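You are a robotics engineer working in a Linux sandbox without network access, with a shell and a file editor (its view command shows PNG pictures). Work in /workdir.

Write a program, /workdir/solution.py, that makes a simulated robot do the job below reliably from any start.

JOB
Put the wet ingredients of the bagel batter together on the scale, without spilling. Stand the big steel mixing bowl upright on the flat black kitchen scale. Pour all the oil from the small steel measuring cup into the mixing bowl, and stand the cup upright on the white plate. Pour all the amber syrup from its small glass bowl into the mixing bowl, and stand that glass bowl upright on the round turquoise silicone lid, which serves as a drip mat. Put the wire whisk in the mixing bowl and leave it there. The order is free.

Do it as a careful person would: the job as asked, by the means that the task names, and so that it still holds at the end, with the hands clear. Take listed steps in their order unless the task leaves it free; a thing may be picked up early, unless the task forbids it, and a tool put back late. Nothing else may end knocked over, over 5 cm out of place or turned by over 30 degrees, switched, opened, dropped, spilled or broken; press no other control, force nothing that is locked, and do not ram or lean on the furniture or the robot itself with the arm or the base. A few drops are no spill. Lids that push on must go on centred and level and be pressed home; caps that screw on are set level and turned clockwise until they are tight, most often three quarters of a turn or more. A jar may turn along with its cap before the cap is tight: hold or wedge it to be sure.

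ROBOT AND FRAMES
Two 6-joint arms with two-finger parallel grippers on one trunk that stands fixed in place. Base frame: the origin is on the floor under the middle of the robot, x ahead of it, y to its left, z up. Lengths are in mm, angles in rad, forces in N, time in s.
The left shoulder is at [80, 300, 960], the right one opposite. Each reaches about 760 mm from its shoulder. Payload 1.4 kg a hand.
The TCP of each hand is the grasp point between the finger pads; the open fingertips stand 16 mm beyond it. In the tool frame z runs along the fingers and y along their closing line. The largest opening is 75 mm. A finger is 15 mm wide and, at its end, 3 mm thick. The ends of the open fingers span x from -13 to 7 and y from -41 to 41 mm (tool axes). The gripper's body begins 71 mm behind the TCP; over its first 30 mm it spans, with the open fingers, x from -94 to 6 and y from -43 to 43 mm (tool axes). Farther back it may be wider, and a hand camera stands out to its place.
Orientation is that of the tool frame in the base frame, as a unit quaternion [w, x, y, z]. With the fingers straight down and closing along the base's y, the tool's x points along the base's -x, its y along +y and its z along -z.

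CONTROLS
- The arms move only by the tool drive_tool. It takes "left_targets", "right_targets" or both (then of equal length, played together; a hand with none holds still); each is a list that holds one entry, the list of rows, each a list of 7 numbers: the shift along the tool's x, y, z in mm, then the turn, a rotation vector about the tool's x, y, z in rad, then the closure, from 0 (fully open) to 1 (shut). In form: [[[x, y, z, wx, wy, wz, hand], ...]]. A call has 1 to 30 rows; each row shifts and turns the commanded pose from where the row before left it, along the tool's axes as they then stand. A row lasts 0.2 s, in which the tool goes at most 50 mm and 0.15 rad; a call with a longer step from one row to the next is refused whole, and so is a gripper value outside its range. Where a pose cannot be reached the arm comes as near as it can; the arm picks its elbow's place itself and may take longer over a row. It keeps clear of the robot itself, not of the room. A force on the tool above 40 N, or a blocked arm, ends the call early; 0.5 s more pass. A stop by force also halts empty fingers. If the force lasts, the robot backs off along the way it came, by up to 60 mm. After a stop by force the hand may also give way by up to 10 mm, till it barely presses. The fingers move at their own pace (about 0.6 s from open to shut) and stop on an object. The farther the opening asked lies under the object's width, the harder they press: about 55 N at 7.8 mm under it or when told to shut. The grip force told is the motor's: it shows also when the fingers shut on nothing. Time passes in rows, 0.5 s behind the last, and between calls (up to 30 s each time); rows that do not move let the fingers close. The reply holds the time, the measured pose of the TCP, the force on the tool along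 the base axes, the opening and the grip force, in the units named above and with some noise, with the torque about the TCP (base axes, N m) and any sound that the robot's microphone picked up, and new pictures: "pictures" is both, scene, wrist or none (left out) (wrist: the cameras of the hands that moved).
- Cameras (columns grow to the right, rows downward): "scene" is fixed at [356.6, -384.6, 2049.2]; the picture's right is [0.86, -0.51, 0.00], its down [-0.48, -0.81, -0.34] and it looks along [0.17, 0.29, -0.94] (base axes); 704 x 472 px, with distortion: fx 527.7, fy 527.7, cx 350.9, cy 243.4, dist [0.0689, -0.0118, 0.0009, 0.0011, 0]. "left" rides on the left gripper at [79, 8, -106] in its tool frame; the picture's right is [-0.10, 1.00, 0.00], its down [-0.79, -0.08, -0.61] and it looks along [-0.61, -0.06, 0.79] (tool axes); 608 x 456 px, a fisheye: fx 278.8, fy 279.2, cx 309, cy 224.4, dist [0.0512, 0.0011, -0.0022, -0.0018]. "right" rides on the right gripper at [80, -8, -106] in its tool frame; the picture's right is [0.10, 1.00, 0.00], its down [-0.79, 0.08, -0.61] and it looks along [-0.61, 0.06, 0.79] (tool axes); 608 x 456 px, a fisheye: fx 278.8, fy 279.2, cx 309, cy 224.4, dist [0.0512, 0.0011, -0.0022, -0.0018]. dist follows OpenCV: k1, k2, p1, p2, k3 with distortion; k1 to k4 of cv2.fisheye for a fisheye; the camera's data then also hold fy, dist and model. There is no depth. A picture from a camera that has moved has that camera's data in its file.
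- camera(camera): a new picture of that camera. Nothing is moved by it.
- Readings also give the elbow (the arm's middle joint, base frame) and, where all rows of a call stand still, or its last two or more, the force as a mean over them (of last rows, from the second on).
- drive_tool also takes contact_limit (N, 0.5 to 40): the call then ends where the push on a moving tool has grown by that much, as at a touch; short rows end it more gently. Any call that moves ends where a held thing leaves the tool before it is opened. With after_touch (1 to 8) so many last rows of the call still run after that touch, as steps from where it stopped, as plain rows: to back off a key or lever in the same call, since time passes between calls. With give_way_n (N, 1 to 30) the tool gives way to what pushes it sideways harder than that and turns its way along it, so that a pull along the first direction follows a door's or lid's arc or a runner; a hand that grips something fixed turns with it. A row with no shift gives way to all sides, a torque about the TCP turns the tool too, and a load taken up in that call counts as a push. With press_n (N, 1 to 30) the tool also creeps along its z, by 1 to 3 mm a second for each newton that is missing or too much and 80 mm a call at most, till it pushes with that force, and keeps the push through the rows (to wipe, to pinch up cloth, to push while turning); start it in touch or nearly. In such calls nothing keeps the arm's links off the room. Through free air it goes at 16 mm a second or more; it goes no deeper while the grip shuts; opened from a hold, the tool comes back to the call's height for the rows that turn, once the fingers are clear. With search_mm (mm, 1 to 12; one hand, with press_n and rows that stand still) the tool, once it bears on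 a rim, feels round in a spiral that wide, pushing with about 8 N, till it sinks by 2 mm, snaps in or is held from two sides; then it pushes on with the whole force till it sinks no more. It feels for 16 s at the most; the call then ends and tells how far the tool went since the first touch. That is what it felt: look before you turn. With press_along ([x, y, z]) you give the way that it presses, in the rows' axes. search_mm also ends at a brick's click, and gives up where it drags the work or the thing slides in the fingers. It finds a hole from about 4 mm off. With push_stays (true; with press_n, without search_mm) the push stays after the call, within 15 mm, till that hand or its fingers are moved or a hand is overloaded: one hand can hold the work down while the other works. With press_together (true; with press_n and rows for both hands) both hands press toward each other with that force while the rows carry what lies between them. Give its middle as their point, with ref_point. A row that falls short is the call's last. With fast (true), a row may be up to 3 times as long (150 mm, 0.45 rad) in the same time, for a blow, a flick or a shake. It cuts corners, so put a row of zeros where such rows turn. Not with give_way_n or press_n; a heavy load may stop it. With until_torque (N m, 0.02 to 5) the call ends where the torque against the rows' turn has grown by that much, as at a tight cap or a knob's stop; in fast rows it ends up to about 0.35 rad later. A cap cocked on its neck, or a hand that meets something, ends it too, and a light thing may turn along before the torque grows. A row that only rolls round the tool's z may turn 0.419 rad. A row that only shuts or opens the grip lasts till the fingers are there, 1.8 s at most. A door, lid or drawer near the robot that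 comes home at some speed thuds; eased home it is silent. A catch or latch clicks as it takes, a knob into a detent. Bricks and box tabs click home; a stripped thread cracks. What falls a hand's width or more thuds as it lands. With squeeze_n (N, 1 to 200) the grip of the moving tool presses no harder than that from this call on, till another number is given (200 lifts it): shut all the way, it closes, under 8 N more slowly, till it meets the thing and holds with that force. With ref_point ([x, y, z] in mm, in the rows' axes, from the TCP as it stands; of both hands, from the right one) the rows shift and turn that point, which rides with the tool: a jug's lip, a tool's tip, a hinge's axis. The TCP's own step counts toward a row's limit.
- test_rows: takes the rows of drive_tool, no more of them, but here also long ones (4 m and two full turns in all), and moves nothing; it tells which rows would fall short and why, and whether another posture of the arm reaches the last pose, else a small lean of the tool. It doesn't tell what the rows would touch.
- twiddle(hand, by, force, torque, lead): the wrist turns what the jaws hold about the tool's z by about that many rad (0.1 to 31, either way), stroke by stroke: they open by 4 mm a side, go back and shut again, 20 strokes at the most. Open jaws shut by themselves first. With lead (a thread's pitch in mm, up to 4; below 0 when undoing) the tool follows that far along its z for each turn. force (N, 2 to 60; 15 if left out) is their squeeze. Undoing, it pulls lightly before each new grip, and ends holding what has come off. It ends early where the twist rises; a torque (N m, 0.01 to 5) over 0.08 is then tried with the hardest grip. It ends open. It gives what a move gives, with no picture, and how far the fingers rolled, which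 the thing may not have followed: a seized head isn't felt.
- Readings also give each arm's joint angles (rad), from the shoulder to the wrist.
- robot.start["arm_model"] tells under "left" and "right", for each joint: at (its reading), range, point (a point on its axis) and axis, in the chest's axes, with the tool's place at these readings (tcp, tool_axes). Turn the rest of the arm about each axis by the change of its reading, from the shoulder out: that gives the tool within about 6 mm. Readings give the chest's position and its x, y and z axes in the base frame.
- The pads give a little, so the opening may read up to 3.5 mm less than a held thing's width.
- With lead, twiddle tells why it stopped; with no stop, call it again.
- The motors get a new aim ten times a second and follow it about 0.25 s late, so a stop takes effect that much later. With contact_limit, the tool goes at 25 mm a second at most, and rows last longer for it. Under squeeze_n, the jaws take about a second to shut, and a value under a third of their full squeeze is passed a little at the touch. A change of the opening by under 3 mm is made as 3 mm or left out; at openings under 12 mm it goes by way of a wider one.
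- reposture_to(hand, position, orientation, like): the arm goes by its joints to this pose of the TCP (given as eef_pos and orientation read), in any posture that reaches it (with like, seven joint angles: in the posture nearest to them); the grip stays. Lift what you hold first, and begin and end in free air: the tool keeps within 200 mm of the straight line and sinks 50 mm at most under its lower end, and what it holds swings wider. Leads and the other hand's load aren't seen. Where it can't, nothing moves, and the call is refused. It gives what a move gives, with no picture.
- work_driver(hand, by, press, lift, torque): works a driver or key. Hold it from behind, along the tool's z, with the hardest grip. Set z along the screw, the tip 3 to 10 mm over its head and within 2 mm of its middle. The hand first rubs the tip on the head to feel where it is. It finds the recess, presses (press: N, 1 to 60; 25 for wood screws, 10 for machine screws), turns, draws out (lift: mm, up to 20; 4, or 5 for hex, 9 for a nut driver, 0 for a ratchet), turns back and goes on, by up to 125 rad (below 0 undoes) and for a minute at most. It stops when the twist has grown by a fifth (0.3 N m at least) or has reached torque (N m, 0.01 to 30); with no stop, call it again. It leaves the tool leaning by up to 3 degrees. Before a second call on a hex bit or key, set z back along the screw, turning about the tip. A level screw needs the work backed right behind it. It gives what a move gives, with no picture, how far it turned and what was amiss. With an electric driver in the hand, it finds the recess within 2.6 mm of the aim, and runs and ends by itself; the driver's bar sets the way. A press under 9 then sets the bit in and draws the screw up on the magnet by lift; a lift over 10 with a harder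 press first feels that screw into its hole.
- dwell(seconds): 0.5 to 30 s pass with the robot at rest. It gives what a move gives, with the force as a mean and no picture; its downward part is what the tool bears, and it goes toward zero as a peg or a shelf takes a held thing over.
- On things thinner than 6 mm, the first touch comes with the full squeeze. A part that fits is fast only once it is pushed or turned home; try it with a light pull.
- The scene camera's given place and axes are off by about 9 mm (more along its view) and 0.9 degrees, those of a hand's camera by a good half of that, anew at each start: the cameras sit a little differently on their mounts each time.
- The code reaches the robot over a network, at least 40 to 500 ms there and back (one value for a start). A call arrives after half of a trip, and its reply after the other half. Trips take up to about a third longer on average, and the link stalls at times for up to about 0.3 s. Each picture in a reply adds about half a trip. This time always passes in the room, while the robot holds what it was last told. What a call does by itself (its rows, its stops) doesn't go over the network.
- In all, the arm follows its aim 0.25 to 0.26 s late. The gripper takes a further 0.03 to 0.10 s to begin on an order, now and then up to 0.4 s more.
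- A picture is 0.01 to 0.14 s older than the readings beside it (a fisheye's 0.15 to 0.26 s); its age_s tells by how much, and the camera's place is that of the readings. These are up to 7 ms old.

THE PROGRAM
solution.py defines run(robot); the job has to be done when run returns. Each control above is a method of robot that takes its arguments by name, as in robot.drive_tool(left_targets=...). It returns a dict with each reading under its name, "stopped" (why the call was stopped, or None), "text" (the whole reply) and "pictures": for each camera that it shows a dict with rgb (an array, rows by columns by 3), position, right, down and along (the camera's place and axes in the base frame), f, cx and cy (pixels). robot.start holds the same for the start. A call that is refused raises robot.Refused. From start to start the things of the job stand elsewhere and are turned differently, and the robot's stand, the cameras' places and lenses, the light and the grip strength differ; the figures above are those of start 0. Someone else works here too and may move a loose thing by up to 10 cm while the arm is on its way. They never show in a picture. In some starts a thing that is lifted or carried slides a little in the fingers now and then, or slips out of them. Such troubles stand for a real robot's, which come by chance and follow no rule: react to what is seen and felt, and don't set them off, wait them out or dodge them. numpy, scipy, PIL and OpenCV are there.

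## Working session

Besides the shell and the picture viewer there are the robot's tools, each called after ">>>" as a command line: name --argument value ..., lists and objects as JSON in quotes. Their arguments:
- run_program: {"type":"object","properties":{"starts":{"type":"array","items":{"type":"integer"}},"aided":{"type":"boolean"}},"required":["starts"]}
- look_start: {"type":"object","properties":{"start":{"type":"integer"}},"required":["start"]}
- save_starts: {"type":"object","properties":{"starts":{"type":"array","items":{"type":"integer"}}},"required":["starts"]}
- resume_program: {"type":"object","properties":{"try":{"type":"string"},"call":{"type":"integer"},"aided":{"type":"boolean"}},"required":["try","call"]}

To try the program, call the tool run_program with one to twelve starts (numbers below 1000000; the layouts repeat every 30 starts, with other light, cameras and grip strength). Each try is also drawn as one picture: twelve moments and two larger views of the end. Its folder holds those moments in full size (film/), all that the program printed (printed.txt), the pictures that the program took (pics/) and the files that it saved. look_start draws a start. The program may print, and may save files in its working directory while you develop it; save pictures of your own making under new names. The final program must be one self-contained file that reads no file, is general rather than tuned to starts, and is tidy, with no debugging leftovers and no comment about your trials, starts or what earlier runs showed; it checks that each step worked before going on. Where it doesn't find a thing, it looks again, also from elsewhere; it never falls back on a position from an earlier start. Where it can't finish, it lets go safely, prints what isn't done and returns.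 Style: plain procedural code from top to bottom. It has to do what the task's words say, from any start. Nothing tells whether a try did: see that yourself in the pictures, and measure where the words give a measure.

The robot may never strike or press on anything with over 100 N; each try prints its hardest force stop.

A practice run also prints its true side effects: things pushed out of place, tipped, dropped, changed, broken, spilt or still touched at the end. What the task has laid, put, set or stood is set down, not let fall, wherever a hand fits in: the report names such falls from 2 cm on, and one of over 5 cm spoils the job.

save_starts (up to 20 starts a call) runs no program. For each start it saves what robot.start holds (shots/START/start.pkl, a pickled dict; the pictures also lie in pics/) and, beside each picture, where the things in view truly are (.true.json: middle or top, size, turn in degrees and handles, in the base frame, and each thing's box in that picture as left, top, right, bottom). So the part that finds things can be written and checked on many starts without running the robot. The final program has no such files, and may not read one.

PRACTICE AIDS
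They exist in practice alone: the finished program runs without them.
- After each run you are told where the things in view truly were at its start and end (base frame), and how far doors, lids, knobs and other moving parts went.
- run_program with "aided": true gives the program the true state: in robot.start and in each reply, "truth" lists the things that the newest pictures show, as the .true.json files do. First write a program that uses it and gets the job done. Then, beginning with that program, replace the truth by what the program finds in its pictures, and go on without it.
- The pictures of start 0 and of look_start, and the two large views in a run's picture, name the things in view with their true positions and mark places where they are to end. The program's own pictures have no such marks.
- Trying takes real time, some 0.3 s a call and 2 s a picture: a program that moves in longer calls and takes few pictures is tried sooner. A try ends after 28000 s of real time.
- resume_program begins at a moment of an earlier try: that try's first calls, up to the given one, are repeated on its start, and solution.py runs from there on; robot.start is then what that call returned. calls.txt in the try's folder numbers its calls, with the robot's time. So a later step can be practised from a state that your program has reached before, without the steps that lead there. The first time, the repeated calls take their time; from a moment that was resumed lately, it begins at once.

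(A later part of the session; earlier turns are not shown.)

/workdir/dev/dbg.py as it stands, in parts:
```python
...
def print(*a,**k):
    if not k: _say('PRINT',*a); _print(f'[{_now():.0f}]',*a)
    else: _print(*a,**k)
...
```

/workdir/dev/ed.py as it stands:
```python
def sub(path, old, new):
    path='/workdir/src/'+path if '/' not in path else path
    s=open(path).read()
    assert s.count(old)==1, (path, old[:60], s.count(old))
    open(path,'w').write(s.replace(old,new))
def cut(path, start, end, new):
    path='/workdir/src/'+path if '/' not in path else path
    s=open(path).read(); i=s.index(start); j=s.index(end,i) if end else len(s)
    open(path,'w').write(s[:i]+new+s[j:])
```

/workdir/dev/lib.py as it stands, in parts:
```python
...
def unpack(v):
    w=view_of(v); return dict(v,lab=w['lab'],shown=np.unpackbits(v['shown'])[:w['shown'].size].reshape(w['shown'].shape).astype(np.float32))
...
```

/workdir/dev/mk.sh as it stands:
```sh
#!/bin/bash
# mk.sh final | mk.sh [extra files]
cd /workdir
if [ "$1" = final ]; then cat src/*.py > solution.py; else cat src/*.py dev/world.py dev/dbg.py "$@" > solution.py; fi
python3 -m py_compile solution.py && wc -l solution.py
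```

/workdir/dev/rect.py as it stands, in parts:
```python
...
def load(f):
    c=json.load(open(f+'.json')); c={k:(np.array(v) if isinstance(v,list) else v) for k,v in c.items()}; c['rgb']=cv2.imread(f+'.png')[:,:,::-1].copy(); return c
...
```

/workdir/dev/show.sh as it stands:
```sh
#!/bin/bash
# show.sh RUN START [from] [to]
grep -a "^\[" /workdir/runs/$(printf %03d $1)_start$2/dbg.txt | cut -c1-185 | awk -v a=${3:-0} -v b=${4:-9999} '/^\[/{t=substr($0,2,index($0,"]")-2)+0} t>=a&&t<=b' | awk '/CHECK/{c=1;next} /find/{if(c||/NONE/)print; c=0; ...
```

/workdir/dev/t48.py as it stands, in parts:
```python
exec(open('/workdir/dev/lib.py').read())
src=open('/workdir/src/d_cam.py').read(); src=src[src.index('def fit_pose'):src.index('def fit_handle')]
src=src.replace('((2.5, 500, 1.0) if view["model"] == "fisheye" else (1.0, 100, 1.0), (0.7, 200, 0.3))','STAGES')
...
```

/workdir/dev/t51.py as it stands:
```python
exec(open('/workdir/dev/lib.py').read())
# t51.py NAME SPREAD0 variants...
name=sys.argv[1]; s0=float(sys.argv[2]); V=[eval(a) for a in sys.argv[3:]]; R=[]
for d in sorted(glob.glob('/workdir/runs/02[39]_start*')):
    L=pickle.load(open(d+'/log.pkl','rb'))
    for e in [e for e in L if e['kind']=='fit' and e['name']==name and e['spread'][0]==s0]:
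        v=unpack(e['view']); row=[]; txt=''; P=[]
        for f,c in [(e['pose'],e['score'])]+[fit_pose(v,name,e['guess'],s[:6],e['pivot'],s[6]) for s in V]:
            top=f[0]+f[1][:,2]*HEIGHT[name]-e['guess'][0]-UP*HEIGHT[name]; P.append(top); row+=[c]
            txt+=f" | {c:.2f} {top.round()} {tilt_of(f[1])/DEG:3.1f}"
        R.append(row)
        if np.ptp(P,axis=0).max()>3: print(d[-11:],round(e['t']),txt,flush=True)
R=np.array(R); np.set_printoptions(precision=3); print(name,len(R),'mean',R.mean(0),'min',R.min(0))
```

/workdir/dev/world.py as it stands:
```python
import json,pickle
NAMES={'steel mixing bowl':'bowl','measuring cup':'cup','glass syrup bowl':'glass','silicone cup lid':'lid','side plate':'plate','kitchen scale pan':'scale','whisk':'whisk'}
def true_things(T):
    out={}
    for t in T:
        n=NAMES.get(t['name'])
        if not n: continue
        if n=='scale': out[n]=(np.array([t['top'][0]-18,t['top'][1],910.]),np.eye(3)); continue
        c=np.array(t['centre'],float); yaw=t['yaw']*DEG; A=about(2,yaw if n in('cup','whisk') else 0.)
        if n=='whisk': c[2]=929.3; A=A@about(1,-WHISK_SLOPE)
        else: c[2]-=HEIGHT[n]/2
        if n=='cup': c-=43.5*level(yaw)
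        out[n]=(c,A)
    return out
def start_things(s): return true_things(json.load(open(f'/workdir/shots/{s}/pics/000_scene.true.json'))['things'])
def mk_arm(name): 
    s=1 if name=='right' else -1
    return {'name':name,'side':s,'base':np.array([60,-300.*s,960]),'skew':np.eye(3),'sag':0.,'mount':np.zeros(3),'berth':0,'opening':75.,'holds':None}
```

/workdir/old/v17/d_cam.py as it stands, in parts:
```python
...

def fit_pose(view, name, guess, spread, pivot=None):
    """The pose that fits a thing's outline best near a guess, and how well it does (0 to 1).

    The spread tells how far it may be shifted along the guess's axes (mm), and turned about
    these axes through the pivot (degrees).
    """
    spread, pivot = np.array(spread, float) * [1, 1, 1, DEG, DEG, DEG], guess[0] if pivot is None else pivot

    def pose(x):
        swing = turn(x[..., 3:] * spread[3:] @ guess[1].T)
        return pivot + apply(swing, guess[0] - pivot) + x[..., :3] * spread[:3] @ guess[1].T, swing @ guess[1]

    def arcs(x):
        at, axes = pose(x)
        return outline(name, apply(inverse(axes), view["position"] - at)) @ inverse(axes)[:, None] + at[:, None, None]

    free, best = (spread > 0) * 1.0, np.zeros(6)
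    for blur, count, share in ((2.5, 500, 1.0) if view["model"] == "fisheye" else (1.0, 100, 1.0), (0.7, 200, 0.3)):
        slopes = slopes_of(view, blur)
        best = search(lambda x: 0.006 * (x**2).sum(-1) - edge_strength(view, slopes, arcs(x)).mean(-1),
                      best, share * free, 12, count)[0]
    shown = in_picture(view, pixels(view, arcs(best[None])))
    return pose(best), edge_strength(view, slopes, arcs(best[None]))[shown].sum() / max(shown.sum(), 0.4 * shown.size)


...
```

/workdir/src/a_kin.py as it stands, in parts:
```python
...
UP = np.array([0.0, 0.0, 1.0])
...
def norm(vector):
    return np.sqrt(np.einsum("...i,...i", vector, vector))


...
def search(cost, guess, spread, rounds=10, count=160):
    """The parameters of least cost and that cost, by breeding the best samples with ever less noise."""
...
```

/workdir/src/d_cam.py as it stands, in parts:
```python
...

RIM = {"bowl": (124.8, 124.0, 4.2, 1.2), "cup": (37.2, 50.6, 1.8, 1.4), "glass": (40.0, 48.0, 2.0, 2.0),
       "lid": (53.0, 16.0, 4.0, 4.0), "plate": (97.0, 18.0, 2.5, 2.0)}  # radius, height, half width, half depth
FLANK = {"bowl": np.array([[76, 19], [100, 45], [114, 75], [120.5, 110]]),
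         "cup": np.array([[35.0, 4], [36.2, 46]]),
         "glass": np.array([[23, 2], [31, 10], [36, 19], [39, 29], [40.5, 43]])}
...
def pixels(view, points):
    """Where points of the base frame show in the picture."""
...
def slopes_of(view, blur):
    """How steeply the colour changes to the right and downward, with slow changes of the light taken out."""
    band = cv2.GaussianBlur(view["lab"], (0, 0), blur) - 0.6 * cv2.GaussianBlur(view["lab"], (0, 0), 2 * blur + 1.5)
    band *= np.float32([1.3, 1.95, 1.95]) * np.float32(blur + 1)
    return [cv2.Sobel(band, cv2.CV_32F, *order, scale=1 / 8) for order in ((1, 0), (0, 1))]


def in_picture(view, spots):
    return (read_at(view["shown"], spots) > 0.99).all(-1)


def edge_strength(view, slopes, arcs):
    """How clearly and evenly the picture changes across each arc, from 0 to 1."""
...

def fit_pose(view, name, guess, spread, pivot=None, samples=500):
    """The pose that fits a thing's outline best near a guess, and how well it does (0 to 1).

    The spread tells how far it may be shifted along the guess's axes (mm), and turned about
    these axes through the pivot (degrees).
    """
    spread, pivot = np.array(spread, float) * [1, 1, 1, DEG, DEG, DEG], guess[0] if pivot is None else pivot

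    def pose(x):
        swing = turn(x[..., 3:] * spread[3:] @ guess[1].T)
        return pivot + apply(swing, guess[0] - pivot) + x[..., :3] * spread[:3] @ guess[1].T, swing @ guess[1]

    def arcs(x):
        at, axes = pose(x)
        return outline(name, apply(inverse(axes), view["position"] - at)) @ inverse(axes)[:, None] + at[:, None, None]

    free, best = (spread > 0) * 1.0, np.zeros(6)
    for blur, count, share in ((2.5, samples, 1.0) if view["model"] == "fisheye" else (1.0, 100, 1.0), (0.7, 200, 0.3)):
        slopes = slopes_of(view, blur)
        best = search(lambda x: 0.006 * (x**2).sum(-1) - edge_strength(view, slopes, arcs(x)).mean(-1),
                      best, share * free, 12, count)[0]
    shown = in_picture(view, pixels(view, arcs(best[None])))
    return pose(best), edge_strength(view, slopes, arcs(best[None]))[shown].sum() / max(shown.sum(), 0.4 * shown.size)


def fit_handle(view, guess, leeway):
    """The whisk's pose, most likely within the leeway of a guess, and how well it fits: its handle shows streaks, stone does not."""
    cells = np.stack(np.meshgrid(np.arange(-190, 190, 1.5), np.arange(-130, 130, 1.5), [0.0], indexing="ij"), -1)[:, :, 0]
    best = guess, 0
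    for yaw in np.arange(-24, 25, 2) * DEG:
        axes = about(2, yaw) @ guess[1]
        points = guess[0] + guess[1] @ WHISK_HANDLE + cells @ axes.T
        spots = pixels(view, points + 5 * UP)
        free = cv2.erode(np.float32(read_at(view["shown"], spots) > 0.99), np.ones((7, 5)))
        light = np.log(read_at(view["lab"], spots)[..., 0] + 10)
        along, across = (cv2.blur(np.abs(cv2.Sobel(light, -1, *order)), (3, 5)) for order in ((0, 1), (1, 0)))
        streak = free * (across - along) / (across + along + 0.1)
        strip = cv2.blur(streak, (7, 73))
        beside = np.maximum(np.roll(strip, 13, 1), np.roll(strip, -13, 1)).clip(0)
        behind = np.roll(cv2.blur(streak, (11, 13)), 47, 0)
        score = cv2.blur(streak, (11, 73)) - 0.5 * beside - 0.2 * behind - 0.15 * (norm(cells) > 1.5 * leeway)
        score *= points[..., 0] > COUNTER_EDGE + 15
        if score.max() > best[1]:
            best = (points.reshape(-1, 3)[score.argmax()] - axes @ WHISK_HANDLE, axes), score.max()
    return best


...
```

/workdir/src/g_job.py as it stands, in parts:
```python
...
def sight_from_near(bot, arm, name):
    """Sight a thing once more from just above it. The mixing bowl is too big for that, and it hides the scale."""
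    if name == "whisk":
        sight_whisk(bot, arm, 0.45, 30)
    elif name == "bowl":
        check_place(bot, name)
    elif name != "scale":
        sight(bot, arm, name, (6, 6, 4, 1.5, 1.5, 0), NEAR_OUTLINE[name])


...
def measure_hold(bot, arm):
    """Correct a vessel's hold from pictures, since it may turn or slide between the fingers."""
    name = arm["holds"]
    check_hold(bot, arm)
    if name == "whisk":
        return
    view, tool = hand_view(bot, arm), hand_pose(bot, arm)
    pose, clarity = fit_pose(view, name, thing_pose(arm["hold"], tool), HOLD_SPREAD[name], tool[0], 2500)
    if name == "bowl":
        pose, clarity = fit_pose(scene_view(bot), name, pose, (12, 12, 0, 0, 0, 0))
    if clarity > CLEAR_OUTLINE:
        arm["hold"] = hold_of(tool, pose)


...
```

```bash
cd /workdir; cat > dev/t56.py <<'EOF'
exec(open('/workdir/dev/lib.py').read())
import warnings; warnings.simplefilter('ignore')
F0=FLANK['glass'].copy(); full=outline
def double(a,b):
    def f(name,eye):
        FLANK['glass']=F0+[a,0]; o=full(name,eye); FLANK['glass']=F0+[b,0]; i=full(name,eye)[:,24:]; FLANK['glass']=F0
        return o if a==b else np.concatenate([o,i],1)
    return f
E={16:[],6:[],3:[]}
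for d in sorted(glob.glob('/workdir/runs/029_start*')):
    for e in pickle.load(open(d+'/log.pkl','rb')):
        if e['kind']=='fit' and e['name']=='glass' and e['score']>0.4 and e['spread'][0] in E: E[e['spread'][0]].append((unpack(e['view']),e))
for V in sys.argv[1:]:
    r,w,dp,a,b=eval(V); RIM['glass']=(r,50-dp,w,dp); outline=double(a,b); txt=V
    for s0,es in E.items():
        R=[]
        for v,e in es[:10]:
            p=e['pose']; f,c=fit_pose(v,'glass',p,(7,7,3,2,2,0),p[0]+UP*48,300)
            R.append([c,norm(f[0]+f[1][:,2]*48-v['position'])-norm(p[0]+p[1][:,2]*48-v['position'])])
        R=np.array(R); txt+=f" | {R[:,0].mean():.3f} d {R[:,1].mean():4.1f} sd {R[:,1].std():3.1f}"
    print(txt,flush=True)
EOF
export OMP_NUM_THREADS=1 OPENBLAS_NUM_THREADS=1
python3 dev/t56.py "40,2,2,0,0" "40.4,1.6,1.6,0,0" "40.7,1.3,1.3,0,0" "40.4,1.6,1.3,0,0" > dev/o1.txt 2>&1 &
python3 dev/t56.py "40.4,1.6,1.6,0.5,-2.3" "40.7,1.3,1.3,0.5,-2.3" "40.4,1.6,1.6,1.2,-1.6" "40,2,1.4,0.5,-2.3" > dev/o2.txt 2>&1; wait; cat dev/o1.txt dev/o2.txt
```

```text
40,2,2,0,0 | 0.647 d  0.1 sd 0.5 | 0.459 d  3.7 sd 2.1 | 0.462 d  6.0 sd 5.5
40.4,1.6,1.6,0,0 | 0.668 d  1.3 sd 0.5 | 0.489 d  3.7 sd 2.5 | 0.468 d  3.6 sd 3.9
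40.7,1.3,1.3,0,0 | 0.668 d  2.5 sd 0.6 | 0.491 d  3.3 sd 2.4 | 0.450 d  2.7 sd 2.5
40.4,1.6,1.3,0,0 | 0.670 d  1.6 sd 0.5 | 0.499 d  3.3 sd 2.4 | 0.451 d  3.4 sd 2.8
40.4,1.6,1.6,0.5,-2.3 | 0.648 d  1.8 sd 0.4 | 0.460 d  2.1 sd 1.8 | 0.432 d  2.6 sd 3.5
40.7,1.3,1.3,0.5,-2.3 | 0.650 d  2.8 sd 0.5 | 0.464 d  2.2 sd 2.0 | 0.429 d  2.5 sd 4.3
40.4,1.6,1.6,1.2,-1.6 | 0.643 d  2.9 sd 0.4 | 0.464 d  2.8 sd 1.2 | 0.430 d  2.6 sd 3.1
40,2,1.4,0.5,-2.3 | 0.636 d  1.0 sd 0.4 | 0.474 d  1.1 sd 2.2 | 0.434 d  2.6 sd 3.8
```

```bash
cd /workdir; python3 - <<'EOF'
exec(open('dev/ed.py').read())
sub('src/d_cam.py','"glass": (40.0, 48.0, 2.0, 2.0)','"glass": (40.3, 48.5, 1.7, 1.5)')
EOF
cat dev/ed.py; export OMP_NUM_THREADS=1 OPENBLAS_NUM_THREADS=1
(python3 dev/t51.py glass 6 "(6,6,8,1.5,1.5,0,500)" "(6,6,8,1.5,1.5,0,1500)" > dev/o1.txt 2>&1 &  for n in cup lid plate; do python3 dev/t51.py $n 6 "(6,6,8,1.5,1.5,0,1500)"; done > dev/o2.txt 2>&1; wait); cat dev/o1.txt dev/o2.txt
```

```text
def sub(path, old, new):
    path='/workdir/src/'+path if '/' not in path else path
    s=open(path).read()
    assert s.count(old)==1, (path, old[:60], s.count(old))
    open(path,'w').write(s.replace(old,new))
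def cut(path, start, end, new):
    path='/workdir/src/'+path if '/' not in path else path
    s=open(path).read(); i=s.index(start); j=s.index(end,i) if end else len(s)
    open(path,'w').write(s[:i]+new+s[j:])
/023_start1 117  | 0.37 [-1. -5. -2.] 1.7 | 0.44 [ 9. -8. -8.] 2.3 | 0.44 [11. -9. -8.] 1.9
023_start11 108  | 0.41 [ 8. -2.  8.] 0.5 | 0.43 [ 6. -3.  6.] 2.0 | 0.39 [4. 4. 8.] 1.5
023_start26 123  | 0.44 [ 7. -1.  2.] 2.5 | 0.49 [ 2. -2.  3.] 1.4 | 0.49 [ 5. -2.  2.] 1.4
/023_start5 120  | 0.46 [12. -1.  1.] 0.4 | 0.49 [8. 0. 1.] 0.3 | 0.49 [8. 0. 1.] 0.2
/023_start9 201  | 0.42 [12. -1. -1.] 0.7 | 0.44 [ 9. -2. -1.] 0.5 | 0.44 [ 9. -2. -1.] 0.4
/029_start1 146  | 0.34 [ 2. -9. -3.] 0.3 | 0.46 [  8.  -8. -10.] 2.5 | 0.35 [  2. -10.  -1.] 2.6
/029_start1 213  | 0.44 [10. -8. -9.] 2.2 | 0.49 [ 14.  -8. -10.] 2.7 | 0.49 [ 14.  -8. -10.] 2.6
/029_start1 331  | 0.44 [ 10.  -7. -10.] 1.8 | 0.49 [ 13.  -7. -11.] 2.4 | 0.49 [ 13.  -7. -11.] 2.4
/029_start1 394  | 0.44 [10. -8. -8.] 1.8 | 0.48 [14. -8. -9.] 2.8 | 0.48 [14. -8. -9.] 2.8
029_start20 233  | 0.59 [-6. -2.  0.] 0.0 | 0.60 [-4. -1. -3.] 1.7 | 0.60 [-4. -1. -3.] 1.7
029_start26 149  | 0.41 [6. 0. 1.] 1.2 | 0.48 [ 2. -0.  1.] 1.4 | 0.48 [ 2. -0.  1.] 1.4
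/029_start9 174  | 0.43 [11. -3.  1.] 1.6 | 0.45 [ 6. -4.  1.] 1.6 | 0.45 [ 5. -4.  1.] 1.7
glass 20 mean [0.427 0.473 0.465] min [0.338 0.431 0.348]
023_start23 282  | 0.44 [-2. -1.  0.] 1.5 | 0.47 [-7. -3.  1.] 1.1
029_start20 420  | 0.42 [-5.  2. -1.] 0.6 | 0.41 [ 0.  3. -1.] 0.5
029_start26 433  | 0.39 [-4.  1.  0.] 2.0 | 0.39 [-10.   3.   2.] 1.7
cup 14 mean [0.436 0.435] min [0.394 0.392]
lid 13 mean [0.535 0.535] min [0.495 0.495]
plate 14 mean [0.495 0.495] min [0.458 0.457]
```

```bash
cd /workdir; python3 - <<'EOF'
exec(open('dev/ed.py').read())
cut('src/d_cam.py','    free, best = (spread > 0) * 1.0, np.zeros(6)','def fit_handle','''    def fitted(start, blur, share, count):
        slopes = slopes_of(view, blur)
        return search(lambda x: 0.006 * (x**2).sum(-1) - edge_strength(view, slopes, arcs(x)).mean(-1),
                      start, share * (spread > 0), 12, count)

    stages = [(blur, 1.0, samples) for blur in (2.5, 1.6, 1.0)] if view["model"] == "fisheye" else [(1.0, 1.0, 100)]
    best = min((fitted(fitted(np.zeros(6), *stage)[0], 0.7, 0.3, 200) for stage in stages), key=lambda fit: fit[1])[0]
    shown = in_picture(view, pixels(view, arcs(best[None])))
    strength = edge_strength(view, slopes_of(view, 0.7), arcs(best[None]))
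    return pose(best), strength[shown].sum() / max(shown.sum(), 0.4 * shown.size)


''')
EOF
export OMP_NUM_THREADS=1 OPENBLAS_NUM_THREADS=1
time (python3 dev/t51.py glass 6 "(6,6,8,1.5,1.5,0,500)" "(6,6,8,1.5,1.5,0,800)" > dev/o1.txt 2>&1 &  for n in cup lid plate; do python3 dev/t51.py $n 6 "(6,6,8,1.5,1.5,0,500)"; done > dev/o2.txt 2>&1; wait); cat dev/o1.txt dev/o2.txt
```

```text
/023_start1 117  | 0.37 [-1. -5. -2.] 1.7 | 0.45 [11. -9. -8.] 2.1 | 0.45 [11. -9. -8.] 2.1
023_start11 108  | 0.41 [ 8. -2.  8.] 0.5 | 0.47 [12. -2.  5.] 2.3 | 0.46 [ 7. -3.  6.] 2.4
023_start26 123  | 0.44 [ 7. -1.  2.] 2.5 | 0.49 [ 3. -2.  2.] 1.4 | 0.49 [ 2. -2.  3.] 1.4
/023_start5 120  | 0.46 [12. -1.  1.] 0.4 | 0.49 [8. 0. 1.] 0.2 | 0.49 [8. 0. 1.] 0.2
/023_start9 201  | 0.42 [12. -1. -1.] 0.7 | 0.44 [ 9. -2. -1.] 0.5 | 0.44 [ 9. -2. -1.] 0.4
/029_start1 146  | 0.34 [ 2. -9. -3.] 0.3 | 0.46 [  8.  -8. -10.] 2.6 | 0.46 [  8.  -8. -10.] 2.6
/029_start1 213  | 0.44 [10. -8. -9.] 2.2 | 0.49 [ 14.  -8. -10.] 2.7 | 0.49 [ 14.  -8. -10.] 2.7
/029_start1 331  | 0.44 [ 10.  -7. -10.] 1.8 | 0.49 [ 13.  -7. -11.] 2.4 | 0.49 [ 13.  -7. -11.] 2.4
/029_start1 394  | 0.44 [10. -8. -8.] 1.8 | 0.48 [14. -8. -9.] 2.8 | 0.48 [14. -8. -9.] 2.8
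029_start20 233  | 0.59 [-6. -2.  0.] 0.0 | 0.60 [-4. -1. -3.] 1.7 | 0.60 [-4. -1. -4.] 1.7
029_start26 149  | 0.41 [6. 0. 1.] 1.2 | 0.48 [ 2. -0.  1.] 1.4 | 0.48 [ 2. -0.  1.] 1.4
/029_start9 174  | 0.43 [11. -3.  1.] 1.6 | 0.45 [ 5. -4.  1.] 1.7 | 0.45 [ 5. -4.  1.] 1.8
glass 20 mean [0.427 0.476 0.475] min [0.338 0.442 0.441]
023_start23 282  | 0.44 [-2. -1.  0.] 1.5 | 0.47 [-7. -3.  1.] 1.1
cup 14 mean [0.436 0.441] min [0.394 0.396]
lid 13 mean [0.535 0.535] min [0.495 0.496]
plate 14 mean [0.495 0.496] min [0.458 0.458]
real	1m58.086s
user	3m6.167s
sys	0m3.334s
```

```bash
cd /workdir; export OMP_NUM_THREADS=1 OPENBLAS_NUM_THREADS=1; sed -i 's/02\[39\]_start/029_start/' dev/t51.py
time (python3 dev/t51.py bowl 5 "(5,5,10,9,9,0,700)" > dev/o1.txt 2>&1 &  (python3 dev/t51.py cup 4 "(4,4,5,7,7,0,700)";  python3 dev/t51.py glass 3 "(3,3,4,5,5,0,700)") > dev/o2.txt 2>&1; wait); cat dev/o1.txt dev/o2.txt; grep -ah "hold bowl" runs/029_start*/dbg.txt | cut -c1-200
```

```text
/029_start1 71  | 0.26 [-0. -2. -1.] 3.7 | 0.26 [-1. -1.  3.] 1.3
/029_start1 84  | 0.27 [-9. -1. -4.] 4.1 | 0.29 [ -7.  -0. -11.] 1.6
029_start10 75  | 0.22 [14. -5. 22.] 5.2 | 0.28 [12. -6. 30.] 8.2
029_start20 85  | 0.26 [ 1.  9. -1.] 8.5 | 0.31 [ 2.  8. 23.] 8.6
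029_start23 72  | 0.28 [ -3. -10.  -2.] 6.6 | 0.44 [  3. -16.  -9.] 7.4
029_start26 344  | 0.31 [16. 10. 24.] 5.1 | 0.28 [12.  3.  6.] 2.4
/029_start9 80  | 0.28 [12.  2. 28.] 8.7 | 0.19 [10.  1. 31.] 9.8
/029_start9 96  | 0.27 [-3. -3.  3.] 4.4 | 0.27 [-4. -4. -1.] 3.0
bowl 20 mean [0.296 0.309] min [0.148 0.159]
/029_start9 362  | 0.56 [ 5.  2. -6.] 1.4 | 0.57 [ 5.  1. -3.] 6.2
cup 18 mean [0.539 0.542] min [0.459 0.448]
029_start10 184  | 0.46 [ 5. -1.  5.] 9.2 | 0.46 [1. 1. 4.] 8.6
/029_start9 194  | 0.43 [3. 2. 3.] 9.1 | 0.39 [4. 0. 0.] 4.3
/029_start9 267  | 0.48 [  2. -12.  -1.] 9.7 | 0.50 [  6. -10.  -1.] 10.4
glass 15 mean [0.447 0.451] min [0.38  0.387]
[ 70.7]   hold bowl 0.63 w 6.1 d 22 change [-4. 15. -1.] [-1.  2. -1.] err before [-1.  2. 13.] after [10. 13. 12.] tilt 2->4 {'yaw': -1.0, 'tilt': 8, 'foot_top_z': [937.0, 1106.0]}
[ 84.2]   hold bowl 0.61 w 6.1 d 10 change [ 3. -9.  9.] [ 2.  0. -4.] err before [ 7. 12.  9.] after [16.  2.  6.] tilt 3->4 {'yaw': 51.0, 'tilt': 6, 'foot_top_z': [931.0, 1089.0]}
[ 75.2]   hold bowl 0.59 w 12.8 d 26 change [ -9. -33. -12.] [ 5.  0. -9.] err before [-20.  12. -32.] after [ -3. -11.  -9.] tilt 5->5 {'yaw': -91.0, 'tilt': 10, 'foot_top_z': [957.0, 1143.0]}
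[ 89.8]   hold bowl 0.63 w 12.8 d 25 change [-2. -1. -0.] [-0.  3. -1.] err before [ -2.  -4. -11.] after [-1. -4. -8.] tilt 4->1 {'yaw': -90.0, 'tilt': 8, 'foot_top_z': [956.0, 1116.0]}
[341.6]   hold bowl 0.63 w 13.2 d 29 change [-10.  40.  -5.] [-7. -2.  9.] err before [ -1. -17. -19.] after [-5. 18.  4.] tilt 3->9 {'yaw': -90.0, 'tilt': 8, 'foot_top_z': [977.0, 1145.0]}
[352.8]   hold bowl 0.70 w 12.6 d 23 change [ 7. -2.  1.] [ 1.  2. -0.] err before [-0.  6.  8.] after [-3.  5.  1.] tilt 4->2 {'yaw': -89.0, 'tilt': 5, 'foot_top_z': [941.0, 1092.0]}
[ 85.2]   hold bowl 0.41 w 12.6 d 19 change [ 10.  -1. -20.] [2. 7. 2.] err before [  8. -13. -29.] after [-12. -24. -27.] tilt 3->8 {'yaw': -91.0, 'tilt': 11, 'foot_top_z': [966.0, 1151.0]}
[ 98.2]   hold bowl 0.46 w 12.6 d 16 change [-4. -1.  6.] [-1.  1.  2.] err before [ -7. -11. -18.] after [  0. -11. -17.] tilt 3->3 {'yaw': -104.0, 'tilt': 16, 'foot_top_z': [938.0, 1150.0]}
[182.6]   hold bowl 0.65 w 6.1 d 25 change [  0. -11.   3.] [ 2.  0. -2.] err before [-5. -1.  6.] after [ -6. -11.   0.] tilt 4->7 {'yaw': -121.0, 'tilt': 4, 'foot_top_z': [948.0, 1101.0]}
[193.7]   hold bowl 0.67 w 6.1 d 22 change [ 5. -8. -2.] [ 2.  3. -2.] err before [  3. -11.  -1.] after [ -3. -16.  -8.] tilt 4->4 {'yaw': -113.0, 'tilt': 4, 'foot_top_z': [950.0, 1100.0]}
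[ 71.8]   hold bowl 0.66 w 7.1 d 22 change [-3.  2.  6.] [ 2. -6.  0.] err before [-0. 14.  2.] after [ 7. 14.  0.] tilt 4->7 {'yaw': 97.0, 'tilt': 4, 'foot_top_z': [957.0, 1105.0]}
[ 91.2]   hold bowl 0.65 w 7.1 d 25 change [-9.  1.  2.] [ 1. -1. -1.] err before [-0. 16. 25.] after [-3. 23. 30.] tilt 3->5 {'yaw': -166.0, 'tilt': 8, 'foot_top_z': [915.0, 1087.0]}
[571.5]   hold bowl 0.61 w 13.6 d 30 change [-17. -25.  -3.] [ 7. -7. -6.] err before [-14.  16. -14.] after [-1. -2.  7.] tilt 8->4 {'yaw': -145.0, 'tilt': 4, 'foot_top_z': [965.0, 1110.0]}
[588.4]   hold bowl 0.59 w 13.9 d 30 change [-5.  1.  0.] [ 1. -1. -1.] err before [-1. -2.  8.] after [ 2.  1. 12.] tilt 3->5 {'yaw': -146.0, 'tilt': 3, 'foot_top_z': [947.0, 1092.0]}
[ 68.6]   hold bowl 0.66 w 6.7 d 30 change [-20.  -6.  13.] [ 4. -7. -2.] err before [-9.  4.  7.] after [13. -2. 18.] tilt 3->5 {'yaw': -172.0, 'tilt': 4, 'foot_top_z': [945.0, 1092.0]}
[ 83.7]   hold bowl 0.58 w 6.7 d 31 change [ -0. -20.  -2.] [ 2. -1. -2.] err before [ 8. 12. 18.] after [22. -1. 26.] tilt 4->6 {'yaw': -111.0, 'tilt': 5, 'foot_top_z': [931.0, 1089.0]}
[343.6]   hold bowl 0.72 w 12.5 d 25 change [-17. -31.  -5.] [ 6. -1. -9.] err before [-22.  -6. -19.] after [ 4. -2.  5.] tilt 6->5 {'yaw': -114.0, 'tilt': 5, 'foot_top_z': [978.0, 1130.0]}
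[355.3]   hold bowl 0.67 w 12.5 d 26 change [1. 3. 1.] [-1.  0.  1.] err before [ 4. -1.  4.] after [ 1. -1.  1.] tilt 4->3 {'yaw': -112.0, 'tilt': 4, 'foot_top_z': [954.0, 1104.0]}
[ 80.5]   hold bowl 0.54 w 14.3 d 31 change [-13. -33. -19.] [  5.   3. -10.] err before [-19.   6. -26.] after [ -1. -14.   3.] tilt 5->9 {'yaw': -90.0, 'tilt': 9, 'foot_top_z': [953.0, 1132.0]}
[ 95.5]   hold bowl 0.69 w 14.3 d 32 change [-6. -5.  6.] [ 1. -1. -1.] err before [-3. -1.  4.] after [4. 3. 7.] tilt 3->4 {'yaw': -90.0, 'tilt': 8, 'foot_top_z': [935.0, 1108.0]}
real	1m25.403s
user	2m19.772s
sys	0m4.583s
```

```bash
cd /workdir; python3 - <<'EOF'
exec(open('dev/ed.py').read())
sub('src/d_cam.py','def fit_pose(view, name, guess, spread, pivot=None, samples=500):','def fit_pose(view, name, guess, spread, pivot=None):')
sub('src/d_cam.py','[(blur, 1.0, samples) for blur','[(blur, 1.0, 700) for blur')
sub('src/g_job.py','HOLD_SPREAD[name], tool[0], 2500)','HOLD_SPREAD[name], tool[0])')
sub('src/g_job.py','(6, 6, 4, 1.5, 1.5, 0), NEAR','(6, 6, 7, 1.5, 1.5, 0), NEAR')
EOF
sed -i "s/e\['pivot'\],s\[6\])/e['pivot'])/" dev/t51.py; rm -rf old/v18; cp -r src old/v18; dev/mk.sh
```

```text
1452 solution.py
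```

>>> run_program --starts '[1,24,5,11,4,7]' --aided true

```text
start 1: the program ran to its end; ended at 758 s after 281 calls; force stops 0; side effects: none; picture: runs/031_start1/film.png
truly, at the start (base frame, mm): steel mixing bowl middle [485.0, -458.0, 972.0], turned -5.0 degrees; kitchen scale pan top [628.0, -160.0, 928.0], turned -90.0 degrees; measuring cup middle [732.0, 60.0, 936.0], turned 0.0 degrees; side plate middle [506.0, 142.0, 920.0], turned -172.0 degrees; glass syrup bowl middle [796.0, -257.0, 935.0], turned -153.0 degrees; silicone cup lid middle [734.0, -445.0, 920.0], turned -4.0 degrees; whisk middle [440.0, -150.0, 937.0], turned 90.0 degrees; baking unit top drawer middle [609.0, 150.0, 723.0], slid to 0.0 (shut 0.0, open 380.0); bowl cupboard drawer middle [609.0, -475.0, 734.0], slid to 0.0 (shut 0.0, open 380.0)
truly, at the end (base frame, mm): steel mixing bowl middle [627.0, -119.0, 990.0], turned 67.0 degrees; kitchen scale pan top [628.0, -160.0, 928.0], turned -90.0 degrees; measuring cup middle [534.0, 172.0, 942.0], turned 35.0 degrees; side plate middle [506.0, 142.0, 920.0], turned -172.0 degrees; glass syrup bowl middle [846.0, -278.0, 935.0], turned -134.0 degrees; silicone cup lid middle [734.0, -445.0, 920.0], turned -4.0 degrees; whisk middle [587.0, -82.0, 1025.0], turned -48.0 degrees
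truly, parts that move: baking unit top drawer slides from 0 (shut) to 380 (open) mm: 0 at the start, 0 to 0 on the way, 0 at the end; bowl cupboard drawer slides from 0 (shut) to 380 (open) mm: 0 at the start, 0 to 0 on the way, 0 at the end; kitchen scale tare button slides from 0 (shut) to 2 (open) mm: -0 at the start, -0 to -0 on the way, -0 at the end
[167] Setback: the fingers did not get down around the glass
[223] Setback: the fingers did not get down around the glass
[283] Setback: the fingers did not get down around the glass
[355] Setback: the fingers missed the glass
[513] Setback: the fingers did not get down around the glass
[758] Not done: pour the syrup and stand its bowl on the lid

start 24: the program ran to its end; ended at 588 s after 215 calls; force stops 0; side effects: none; picture: runs/031_start24/film.png
truly, at the start (base frame, mm): steel mixing bowl middle [510.0, -320.0, 972.0], turned -90.0 degrees; kitchen scale pan top [628.0, -60.0, 928.0], turned -90.0 degrees; measuring cup middle [732.0, 160.0, 936.0], turned 0.0 degrees; side plate middle [510.0, 292.0, 920.0], turned 19.0 degrees; glass syrup bowl middle [791.0, -147.0, 935.0], turned -30.0 degrees; silicone cup lid middle [720.0, -350.0, 920.0], turned -90.0 degrees; whisk middle [440.0, -50.0, 937.0], turned 90.0 degrees; baking unit top drawer middle [609.0, 250.0, 723.0], slid to 0.0 (shut 0.0, open 380.0)
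truly, at the end (base frame, mm): steel mixing bowl middle [633.0, -56.0, 990.0], turned -58.0 degrees; measuring cup middle [528.0, 337.0, 942.0], turned 72.0 degrees; side plate middle [510.0, 292.0, 920.0], turned 19.0 degrees; glass syrup bowl middle [716.0, -353.0, 955.0], turned -34.0 degrees; silicone cup lid middle [723.0, -350.0, 920.0], turned -90.0 degrees; whisk middle [630.0, -111.0, 1023.0], turned 83.0 degrees
truly, parts that move: baking unit top drawer slides from 0 (shut) to 380 (open) mm: 0 at the start, 0 to 0 on the way, 0 at the end; kitchen scale tare button slides from 0 (shut) to 2 (open) mm: -0 at the start, -0 to -0 on the way, -0 at the end; bowl cupboard drawer slides from 0 (shut) to 380 (open) mm: 0 at the start, 0 to 0 on the way, 0 at the end
[588] All four steps are done.

start 5: the program ran to its end; ended at 491 s after 184 calls; force stops 0; side effects: none; picture: runs/031_start5/film.png
truly, at the start (base frame, mm): steel mixing bowl middle [486.0, -289.0, 972.0], turned 10.0 degrees; kitchen scale pan top [628.0, 40.0, 928.0], turned -90.0 degrees; measuring cup middle [732.0, 260.0, 936.0], turned 0.0 degrees; side plate middle [485.0, 362.0, 920.0], turned 150.0 degrees; glass syrup bowl middle [802.0, -104.0, 935.0], turned -173.0 degrees; silicone cup lid middle [722.0, -278.0, 920.0], turned 98.0 degrees; whisk middle [425.0, 27.0, 937.0], turned -79.0 degrees; kitchen scale tare button middle [524.0, -15.0, 929.0], slid to -0.0 (shut 0.0, open 2.0); kitchen scale middle [610.0, 40.0, 919.0], turned -90.0 degrees; baking unit top drawer middle [609.0, 350.0, 723.0], slid to 0.0 (shut 0.0, open 380.0)
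truly, at the end (base frame, mm): steel mixing bowl middle [637.0, 41.0, 990.0], turned 35.0 degrees; kitchen scale pan top [628.0, 40.0, 928.0], turned -90.0 degrees; measuring cup middle [531.0, 363.0, 942.0], turned 21.0 degrees; side plate middle [485.0, 362.0, 920.0], turned 150.0 degrees; glass syrup bowl middle [712.0, -279.0, 955.0], turned -164.0 degrees; silicone cup lid middle [723.0, -278.0, 920.0], turned 98.0 degrees; whisk middle [592.0, 8.0, 1023.0], turned 25.0 degrees
truly, parts that move: kitchen scale tare button slides from 0 (shut) to 2 (open) mm: -0 at the start, -0 to -0 on the way, -0 at the end; baking unit top drawer slides from 0 (shut) to 380 (open) mm: 0 at the start, 0 to 0 on the way, 0 at the end; bowl cupboard drawer slides from 0 (shut) to 380 (open) mm: 0 at the start, 0 to 0 on the way, 0 at the end; blender pulse button slides from 0 (shut) to 3 (open) mm: -0 at the start, -0 to -0 on the way, -0 at the end
[490] All four steps are done.

start 11: the program ran to its end; ended at 648 s after 255 calls; force stops 0; side effects: none; picture: runs/031_start11/film.png
truly, at the start (base frame, mm): steel mixing bowl middle [510.0, -320.0, 972.0], turned -90.0 degrees; kitchen scale pan top [628.0, -60.0, 928.0], turned -90.0 degrees; measuring cup middle [732.0, 160.0, 936.0], turned 0.0 degrees; side plate middle [507.0, 274.0, 920.0], turned 69.0 degrees; glass syrup bowl middle [796.0, -171.0, 935.0], turned 33.0 degrees; silicone cup lid middle [712.0, -359.0, 920.0], turned 92.0 degrees; whisk middle [440.0, -50.0, 937.0], turned 90.0 degrees; baking unit top drawer middle [609.0, 250.0, 723.0], slid to 0.0 (shut 0.0, open 380.0)
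truly, at the end (base frame, mm): steel mixing bowl middle [633.0, -58.0, 990.0], turned -82.0 degrees; kitchen scale pan top [628.0, -60.0, 928.0], turned -90.0 degrees; measuring cup middle [526.0, 238.0, 942.0], turned -69.0 degrees; side plate middle [507.0, 274.0, 920.0], turned 69.0 degrees; glass syrup bowl middle [712.0, -364.0, 955.0], turned 39.0 degrees; silicone cup lid middle [712.0, -359.0, 920.0], turned 92.0 degrees; whisk middle [611.0, -12.0, 1026.0], turned -61.0 degrees
truly, parts that move: baking unit top drawer slides from 0 (shut) to 380 (open) mm: 0 at the start, 0 to 0 on the way, 0 at the end; kitchen scale tare button slides from 0 (shut) to 2 (open) mm: -0 at the start, -0 to -0 on the way, -0 at the end; bowl cupboard drawer slides from 0 (shut) to 380 (open) mm: 0 at the start, 0 to 0 on the way, 0 at the end
[648] All four steps are done.

start 4: the program ran to its end; ended at 615 s after 235 calls; force stops 0; side effects: none; picture: runs/031_start4/film.png
truly, at the start (base frame, mm): steel mixing bowl middle [510.0, -220.0, 972.0], turned -90.0 degrees; kitchen scale pan top [628.0, 40.0, 928.0], turned -90.0 degrees; measuring cup middle [732.0, 260.0, 936.0], turned 0.0 degrees; side plate middle [480.0, 415.0, 920.0], turned -82.0 degrees; glass syrup bowl middle [788.0, -106.0, 935.0], turned 5.0 degrees; silicone cup lid middle [715.0, -274.0, 920.0], turned -8.0 degrees; whisk middle [440.0, 50.0, 937.0], turned 90.0 degrees; baking unit top drawer middle [609.0, 350.0, 723.0], slid to 0.0 (shut 0.0, open 380.0); bowl cupboard drawer middle [609.0, -275.0, 734.0], slid to 0.0 (shut 0.0, open 380.0); kitchen scale tare button middle [524.0, -15.0, 929.0], slid to -0.0 (shut 0.0, open 2.0); kitchen scale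 middle [610.0, 40.0, 919.0], turned -90.0 degrees
truly, at the end (base frame, mm): steel mixing bowl middle [611.0, 46.0, 990.0], turned -27.0 degrees; kitchen scale pan top [628.0, 40.0, 928.0], turned -90.0 degrees; measuring cup middle [523.0, 414.0, 942.0], turned -3.0 degrees; side plate middle [480.0, 415.0, 920.0], turned -82.0 degrees; glass syrup bowl middle [711.0, -274.0, 955.0], turned 9.0 degrees; silicone cup lid middle [715.0, -274.0, 920.0], turned -8.0 degrees; whisk middle [627.0, -341.0, 924.0], turned -13.0 degrees
truly, parts that move: baking unit top drawer slides from 0 (shut) to 380 (open) mm: 0 at the start, 0 to 0 on the way, 0 at the end; bowl cupboard drawer slides from 0 (shut) to 380 (open) mm: 0 at the start, 0 to 0 on the way, 0 at the end; kitchen scale tare button slides from 0 (shut) to 2 (open) mm: -0 at the start, -0 to -0 on the way, -0 at the end; blender pulse button slides from 0 (shut) to 3 (open) mm: -0 at the start, -0 to -0 on the way, -0 at the end
[615] All four steps are done.

start 7: the program ran to its end; ended at 533 s after 191 calls; force stops 0; side effects: none; picture: runs/031_start7/film.png
truly, at the start (base frame, mm): steel mixing bowl middle [510.0, -320.0, 972.0], turned -90.0 degrees; kitchen scale pan top [628.0, -60.0, 928.0], turned -90.0 degrees; measuring cup middle [732.0, 160.0, 936.0], turned 0.0 degrees; side plate middle [491.0, 325.0, 920.0], turned -32.0 degrees; glass syrup bowl middle [801.0, -219.0, 935.0], turned -14.0 degrees; silicone cup lid middle [720.0, -350.0, 920.0], turned -90.0 degrees; whisk middle [412.0, -18.0, 937.0], turned 93.0 degrees; baking unit top drawer middle [609.0, 250.0, 723.0], slid to 0.0 (shut 0.0, open 380.0)
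truly, at the end (base frame, mm): steel mixing bowl middle [648.0, -48.0, 990.0], turned -57.0 degrees; kitchen scale pan top [628.0, -60.0, 928.0], turned -90.0 degrees; measuring cup middle [536.0, 341.0, 942.0], turned 23.0 degrees; side plate middle [491.0, 325.0, 920.0], turned -32.0 degrees; glass syrup bowl middle [718.0, -352.0, 955.0], turned -3.0 degrees; silicone cup lid middle [721.0, -350.0, 920.0], turned -90.0 degrees; whisk middle [643.0, -104.0, 1024.0], turned 93.0 degrees
truly, parts that move: baking unit top drawer slides from 0 (shut) to 380 (open) mm: 0 at the start, 0 to 0 on the way, 0 at the end; kitchen scale tare button slides from 0 (shut) to 2 (open) mm: -0 at the start, -0 to -0 on the way, -0 at the end; bowl cupboard drawer slides from 0 (shut) to 380 (open) mm: 0 at the start, 0 to 0 on the way, 0 at the end
[454] Setback: the whisk does not show where it was
[532] All four steps are done.
```

```bash
cd /workdir; dev/show.sh 31 4 470 700 | cut -c1-200; grep -a "whisk\|leaning" runs/031_start4/dbg.txt | tail -12 | cut -c1-200
```

```text
[480.7]   ** TRUE MOVE bowl [  46. -118.   -7.] to [673. -78. 920.] {'yaw': -32.0, 'tilt': 17, : [872.0, 1095.0]}
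[480.7]   ** TRUE MOVE whisk [   7. -370.    0.] to [ 616. -285.  929.] {'yaw': 15.0, 'tilt': 150, : [874.0, 1066.0]}
[480.7]     leaning 0.21
[480.7]   find radi whisk match 0.46 NONE
[480.7] LOOK_FROM_HANDS whisk call 183
[492.4]     leaning 0.35
[498.4] TAKE bowl call 187
[498.4] GRIP bowl 16.3 right 1 [72. 33. -0. -1.]
[514.1]   find radi bowl match 0.57 edge 0.64 at [ 691. -103.  910.] err [ 18. -25. -10.] moved [-1. -1.  0.]
[515.4]   sight bowl 0.41 shift [-12.  12.   0.] skew [ 0.2 -4.6 -4.1] sag 6.0 err [  7. -12. -10.]
[526.2]   settle 0 calls, off [-0.2 -1.  -2.5] 0.8 deg
[526.2]   find radi bowl match 0.50 edge 0.64 at [679. -91. 910.] err [  6. -13. -10.] moved [-0. -1.  0.]
[535.1]   settle 7 calls, off [0.7 0.2 0.2] 0.1 deg
[541.1]   lower 5 calls, left -3.8 lag 4.5
[546.5]   ** TRUE MOVE whisk [ 0. -9.  0.] to [ 616. -294.  929.] {'yaw': 10.0, 'tilt': 150, : [874.0, 1065.0]}
[547.2]   hold bowl 0.66 w 5.6 d 11 change [ 23. -11.  16.] [ 3. -0. -5.] eb [ 2. -7. 31.] after [ -0. -10.   0.] tilt 7->12 {'yaw': -48.0, 'tilt': 16, : [893.0, 111
[547.2] PUT right call 209
[562.5]   settle 2 calls, off [ 0.5  0.5 -0.5] 0.3 deg
[562.5]   ** TRUE MOVE whisk [ 11. -47.   0.] to [ 627. -341.  929.] {'yaw': -13.0, 'tilt': 143, : [866.0, 982.0]}
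[563.3]   hold bowl 0.61 w 5.6 d 20 change [-26.  19.   8.] [-6. -5.  5.] eb [11.  6.  2.] after [33. 11. 27.] tilt 2->11 {'yaw': -27.0, 'tilt': 7, : [945.0, 1104.0]
[570.8]   settle 2 calls, off [ 1.1 -0.1  2.7] 0.7 deg
[575.3]   lower 3 calls, left 20.4 lag 10.3
[576.6] LET_GO right call 222
[576.6]   width 5.6
[587.1]   ** TRUE MOVE bowl [ -7.  12. -35.] to [611.  46. 928.] {'yaw': -27.0, 'tilt': 0, : [928.0, 1053.0]}
[587.1]     leaning 0.21
[587.1]   find radi whisk match 0.43 NONE
[587.1] LOOK_FROM_HANDS whisk call 227
[599.0]     leaning 0.21
[599.0]   find fish whisk match 0.45 NONE
[611.6]     leaning 0.5
[615.4] PRINT All four steps are done.
[480.7] LOOK_FROM_HANDS whisk call 183
[492.4]     leaning 0.35
[492.4]   find fish whisk match 0.46 edge 0.42 at [ 647.  -57. 1009.] err [ 31. 228.  80.] moved [  39. -146.  -26.]
[546.5]   ** TRUE MOVE whisk [ 0. -9.  0.] to [ 616. -294.  929.] {'yaw': 10.0, 'tilt': 150, 'foot_top_z': [874.0, 1065.0]}
[562.5]   ** TRUE MOVE whisk [ 11. -47.   0.] to [ 627. -341.  929.] {'yaw': -13.0, 'tilt': 143, 'foot_top_z': [866.0, 982.0]}
[587.1]     leaning 0.21
[587.1]   find radi whisk match 0.43 NONE
[587.1] LOOK_FROM_HANDS whisk call 227
[599.0]     leaning 0.21
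[599.0]   find fish whisk match 0.45 NONE
[611.6]     leaning 0.5
[611.6]   find fish whisk match 0.45 edge 0.41 at [ 572.    7. 1027.] err [-55. 348.  98.] moved [-63.  52.  18.]
```

View /workdir/runs/031_start4/film.png

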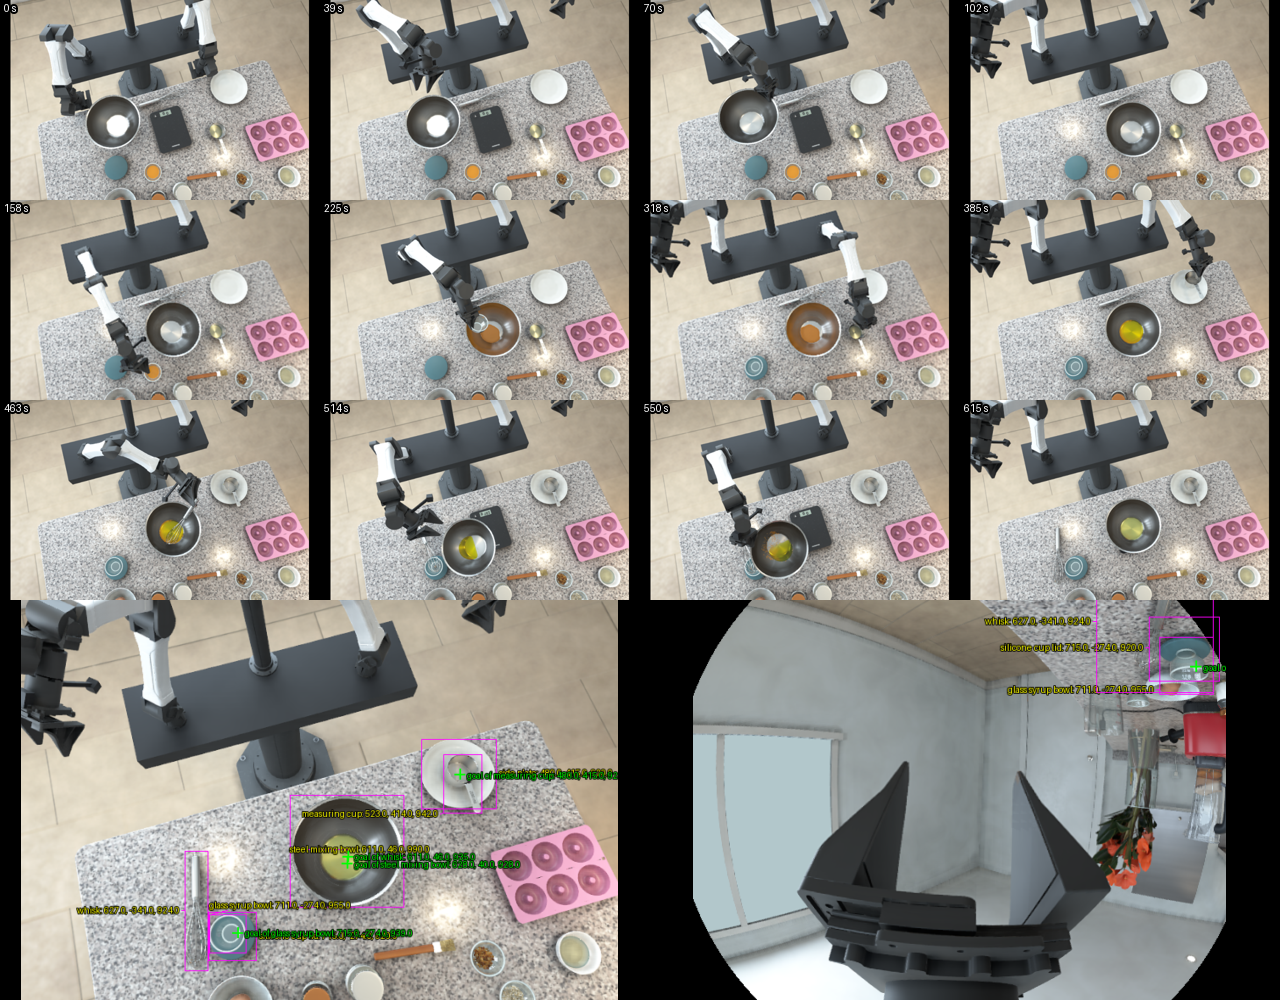

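```bash
cd /workdir; dev/show.sh 31 4 395 482 | cut -c1-200; grep -n "" runs/031_start4/calls.txt | sed -n 165,186p | cut -c1-200; ls runs/031_start4/film runs/031_start4/pics | tail -30
```

```text
[399.1]   lower 4 calls, left -0.9 lag -2.6
[400.7] LET_GO left call 150
[400.7]   width 5.0
[408.8]   ** TRUE MOVE cup [ 15.  -3. -54.] to [480. 416. 916.] {'yaw': -3.0, 'tilt': 0, : [916.0, 968.0]}
[408.8] TAKE whisk call 155
[408.8] GRIP whisk 18.4 right -1 [ -6.   1. -18.  25.]
[426.4]   handle 0.68 shift [16.  4.] err [ 7. -3.]
[430.1]   settle 1 calls, off [-1.6  0.7  0.1] 0.4 deg
[430.8]   handle 0.66 shift [2. 1.] err [ 8. -2.]
[432.7]   settle 1 calls, off [ 0.4 -0.4  0.3] 0.6 deg
[437.6]   lower 3 calls, left 21.5 lag 22.6
[438.4]   handle 0.44 shift [0. 0.] err [ 9. -2.]
[443.7] PUT right call 168
[463.2]   settle 1 calls, off [ 0.1 -0.  -0.5] 0.2 deg
[463.2]   find radi bowl match 0.75 edge 0.59 at [645.  33. 928.] err [18. -7.  0.] moved [ 1. -2.  0.]
[465.2]   settle 1 calls, off [ 0.7 -0.6  2.6] 0.4 deg
[468.7]   lower 3 calls, left 9.9 lag 7.8
[469.9] LET_GO right call 178
[469.9]   width 19.9
[480.7]   ** TRUE MOVE bowl [  46. -118.   -7.] to [673. -78. 920.] {'yaw': -32.0, 'tilt': 17, : [872.0, 1095.0]}
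[480.7]   ** TRUE MOVE whisk [   7. -370.    0.] to [ 616. -285.  929.] {'yaw': 15.0, 'tilt': 150, : [874.0, 1066.0]}
[480.7]     leaning 0.21
[480.7]   find radi whisk match 0.46 NONE
[480.7] LOOK_FROM_HANDS whisk call 183
165:165 437.6 s drive_tool
166:166 438.4 s drive_tool
167:167 440.6 s drive_tool
168:168 443.7 s drive_tool
169:169 450.9 s drive_tool
170:170 457.4 s drive_tool
171:171 462.2 s drive_tool
172:172 463.2 s drive_tool
173:173 463.2 s camera
174:174 465.2 s drive_tool
175:175 466.8 s drive_tool
176:176 467.7 s drive_tool
177:177 468.7 s drive_tool
178:178 469.9 s drive_tool
179:179 471.6 s drive_tool
180:180 474.0 s drive_tool
181:181 479.9 s drive_tool
182:182 480.7 s reposture_to
183:183 480.7 s camera
184:184 491.6 s drive_tool
185:185 492.4 s drive_tool
186:186 497.7 s drive_tool
190_right.json
190_right.png
198_scene.json
198_scene.png
208_scene.json
208_scene.png
210_left.json
210_left.png
216_scene.json
216_scene.png
217_right.json
217_right.png
219_scene.json
219_scene.png
234_right.json
234_right.png
235_scene.json
235_scene.png
236_scene.json
236_scene.png
241_right.json
241_right.png
242_scene.json
242_scene.png
253_scene.json
253_scene.png
255_right.json
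255_right.png
259_right.json
259_right.png
```

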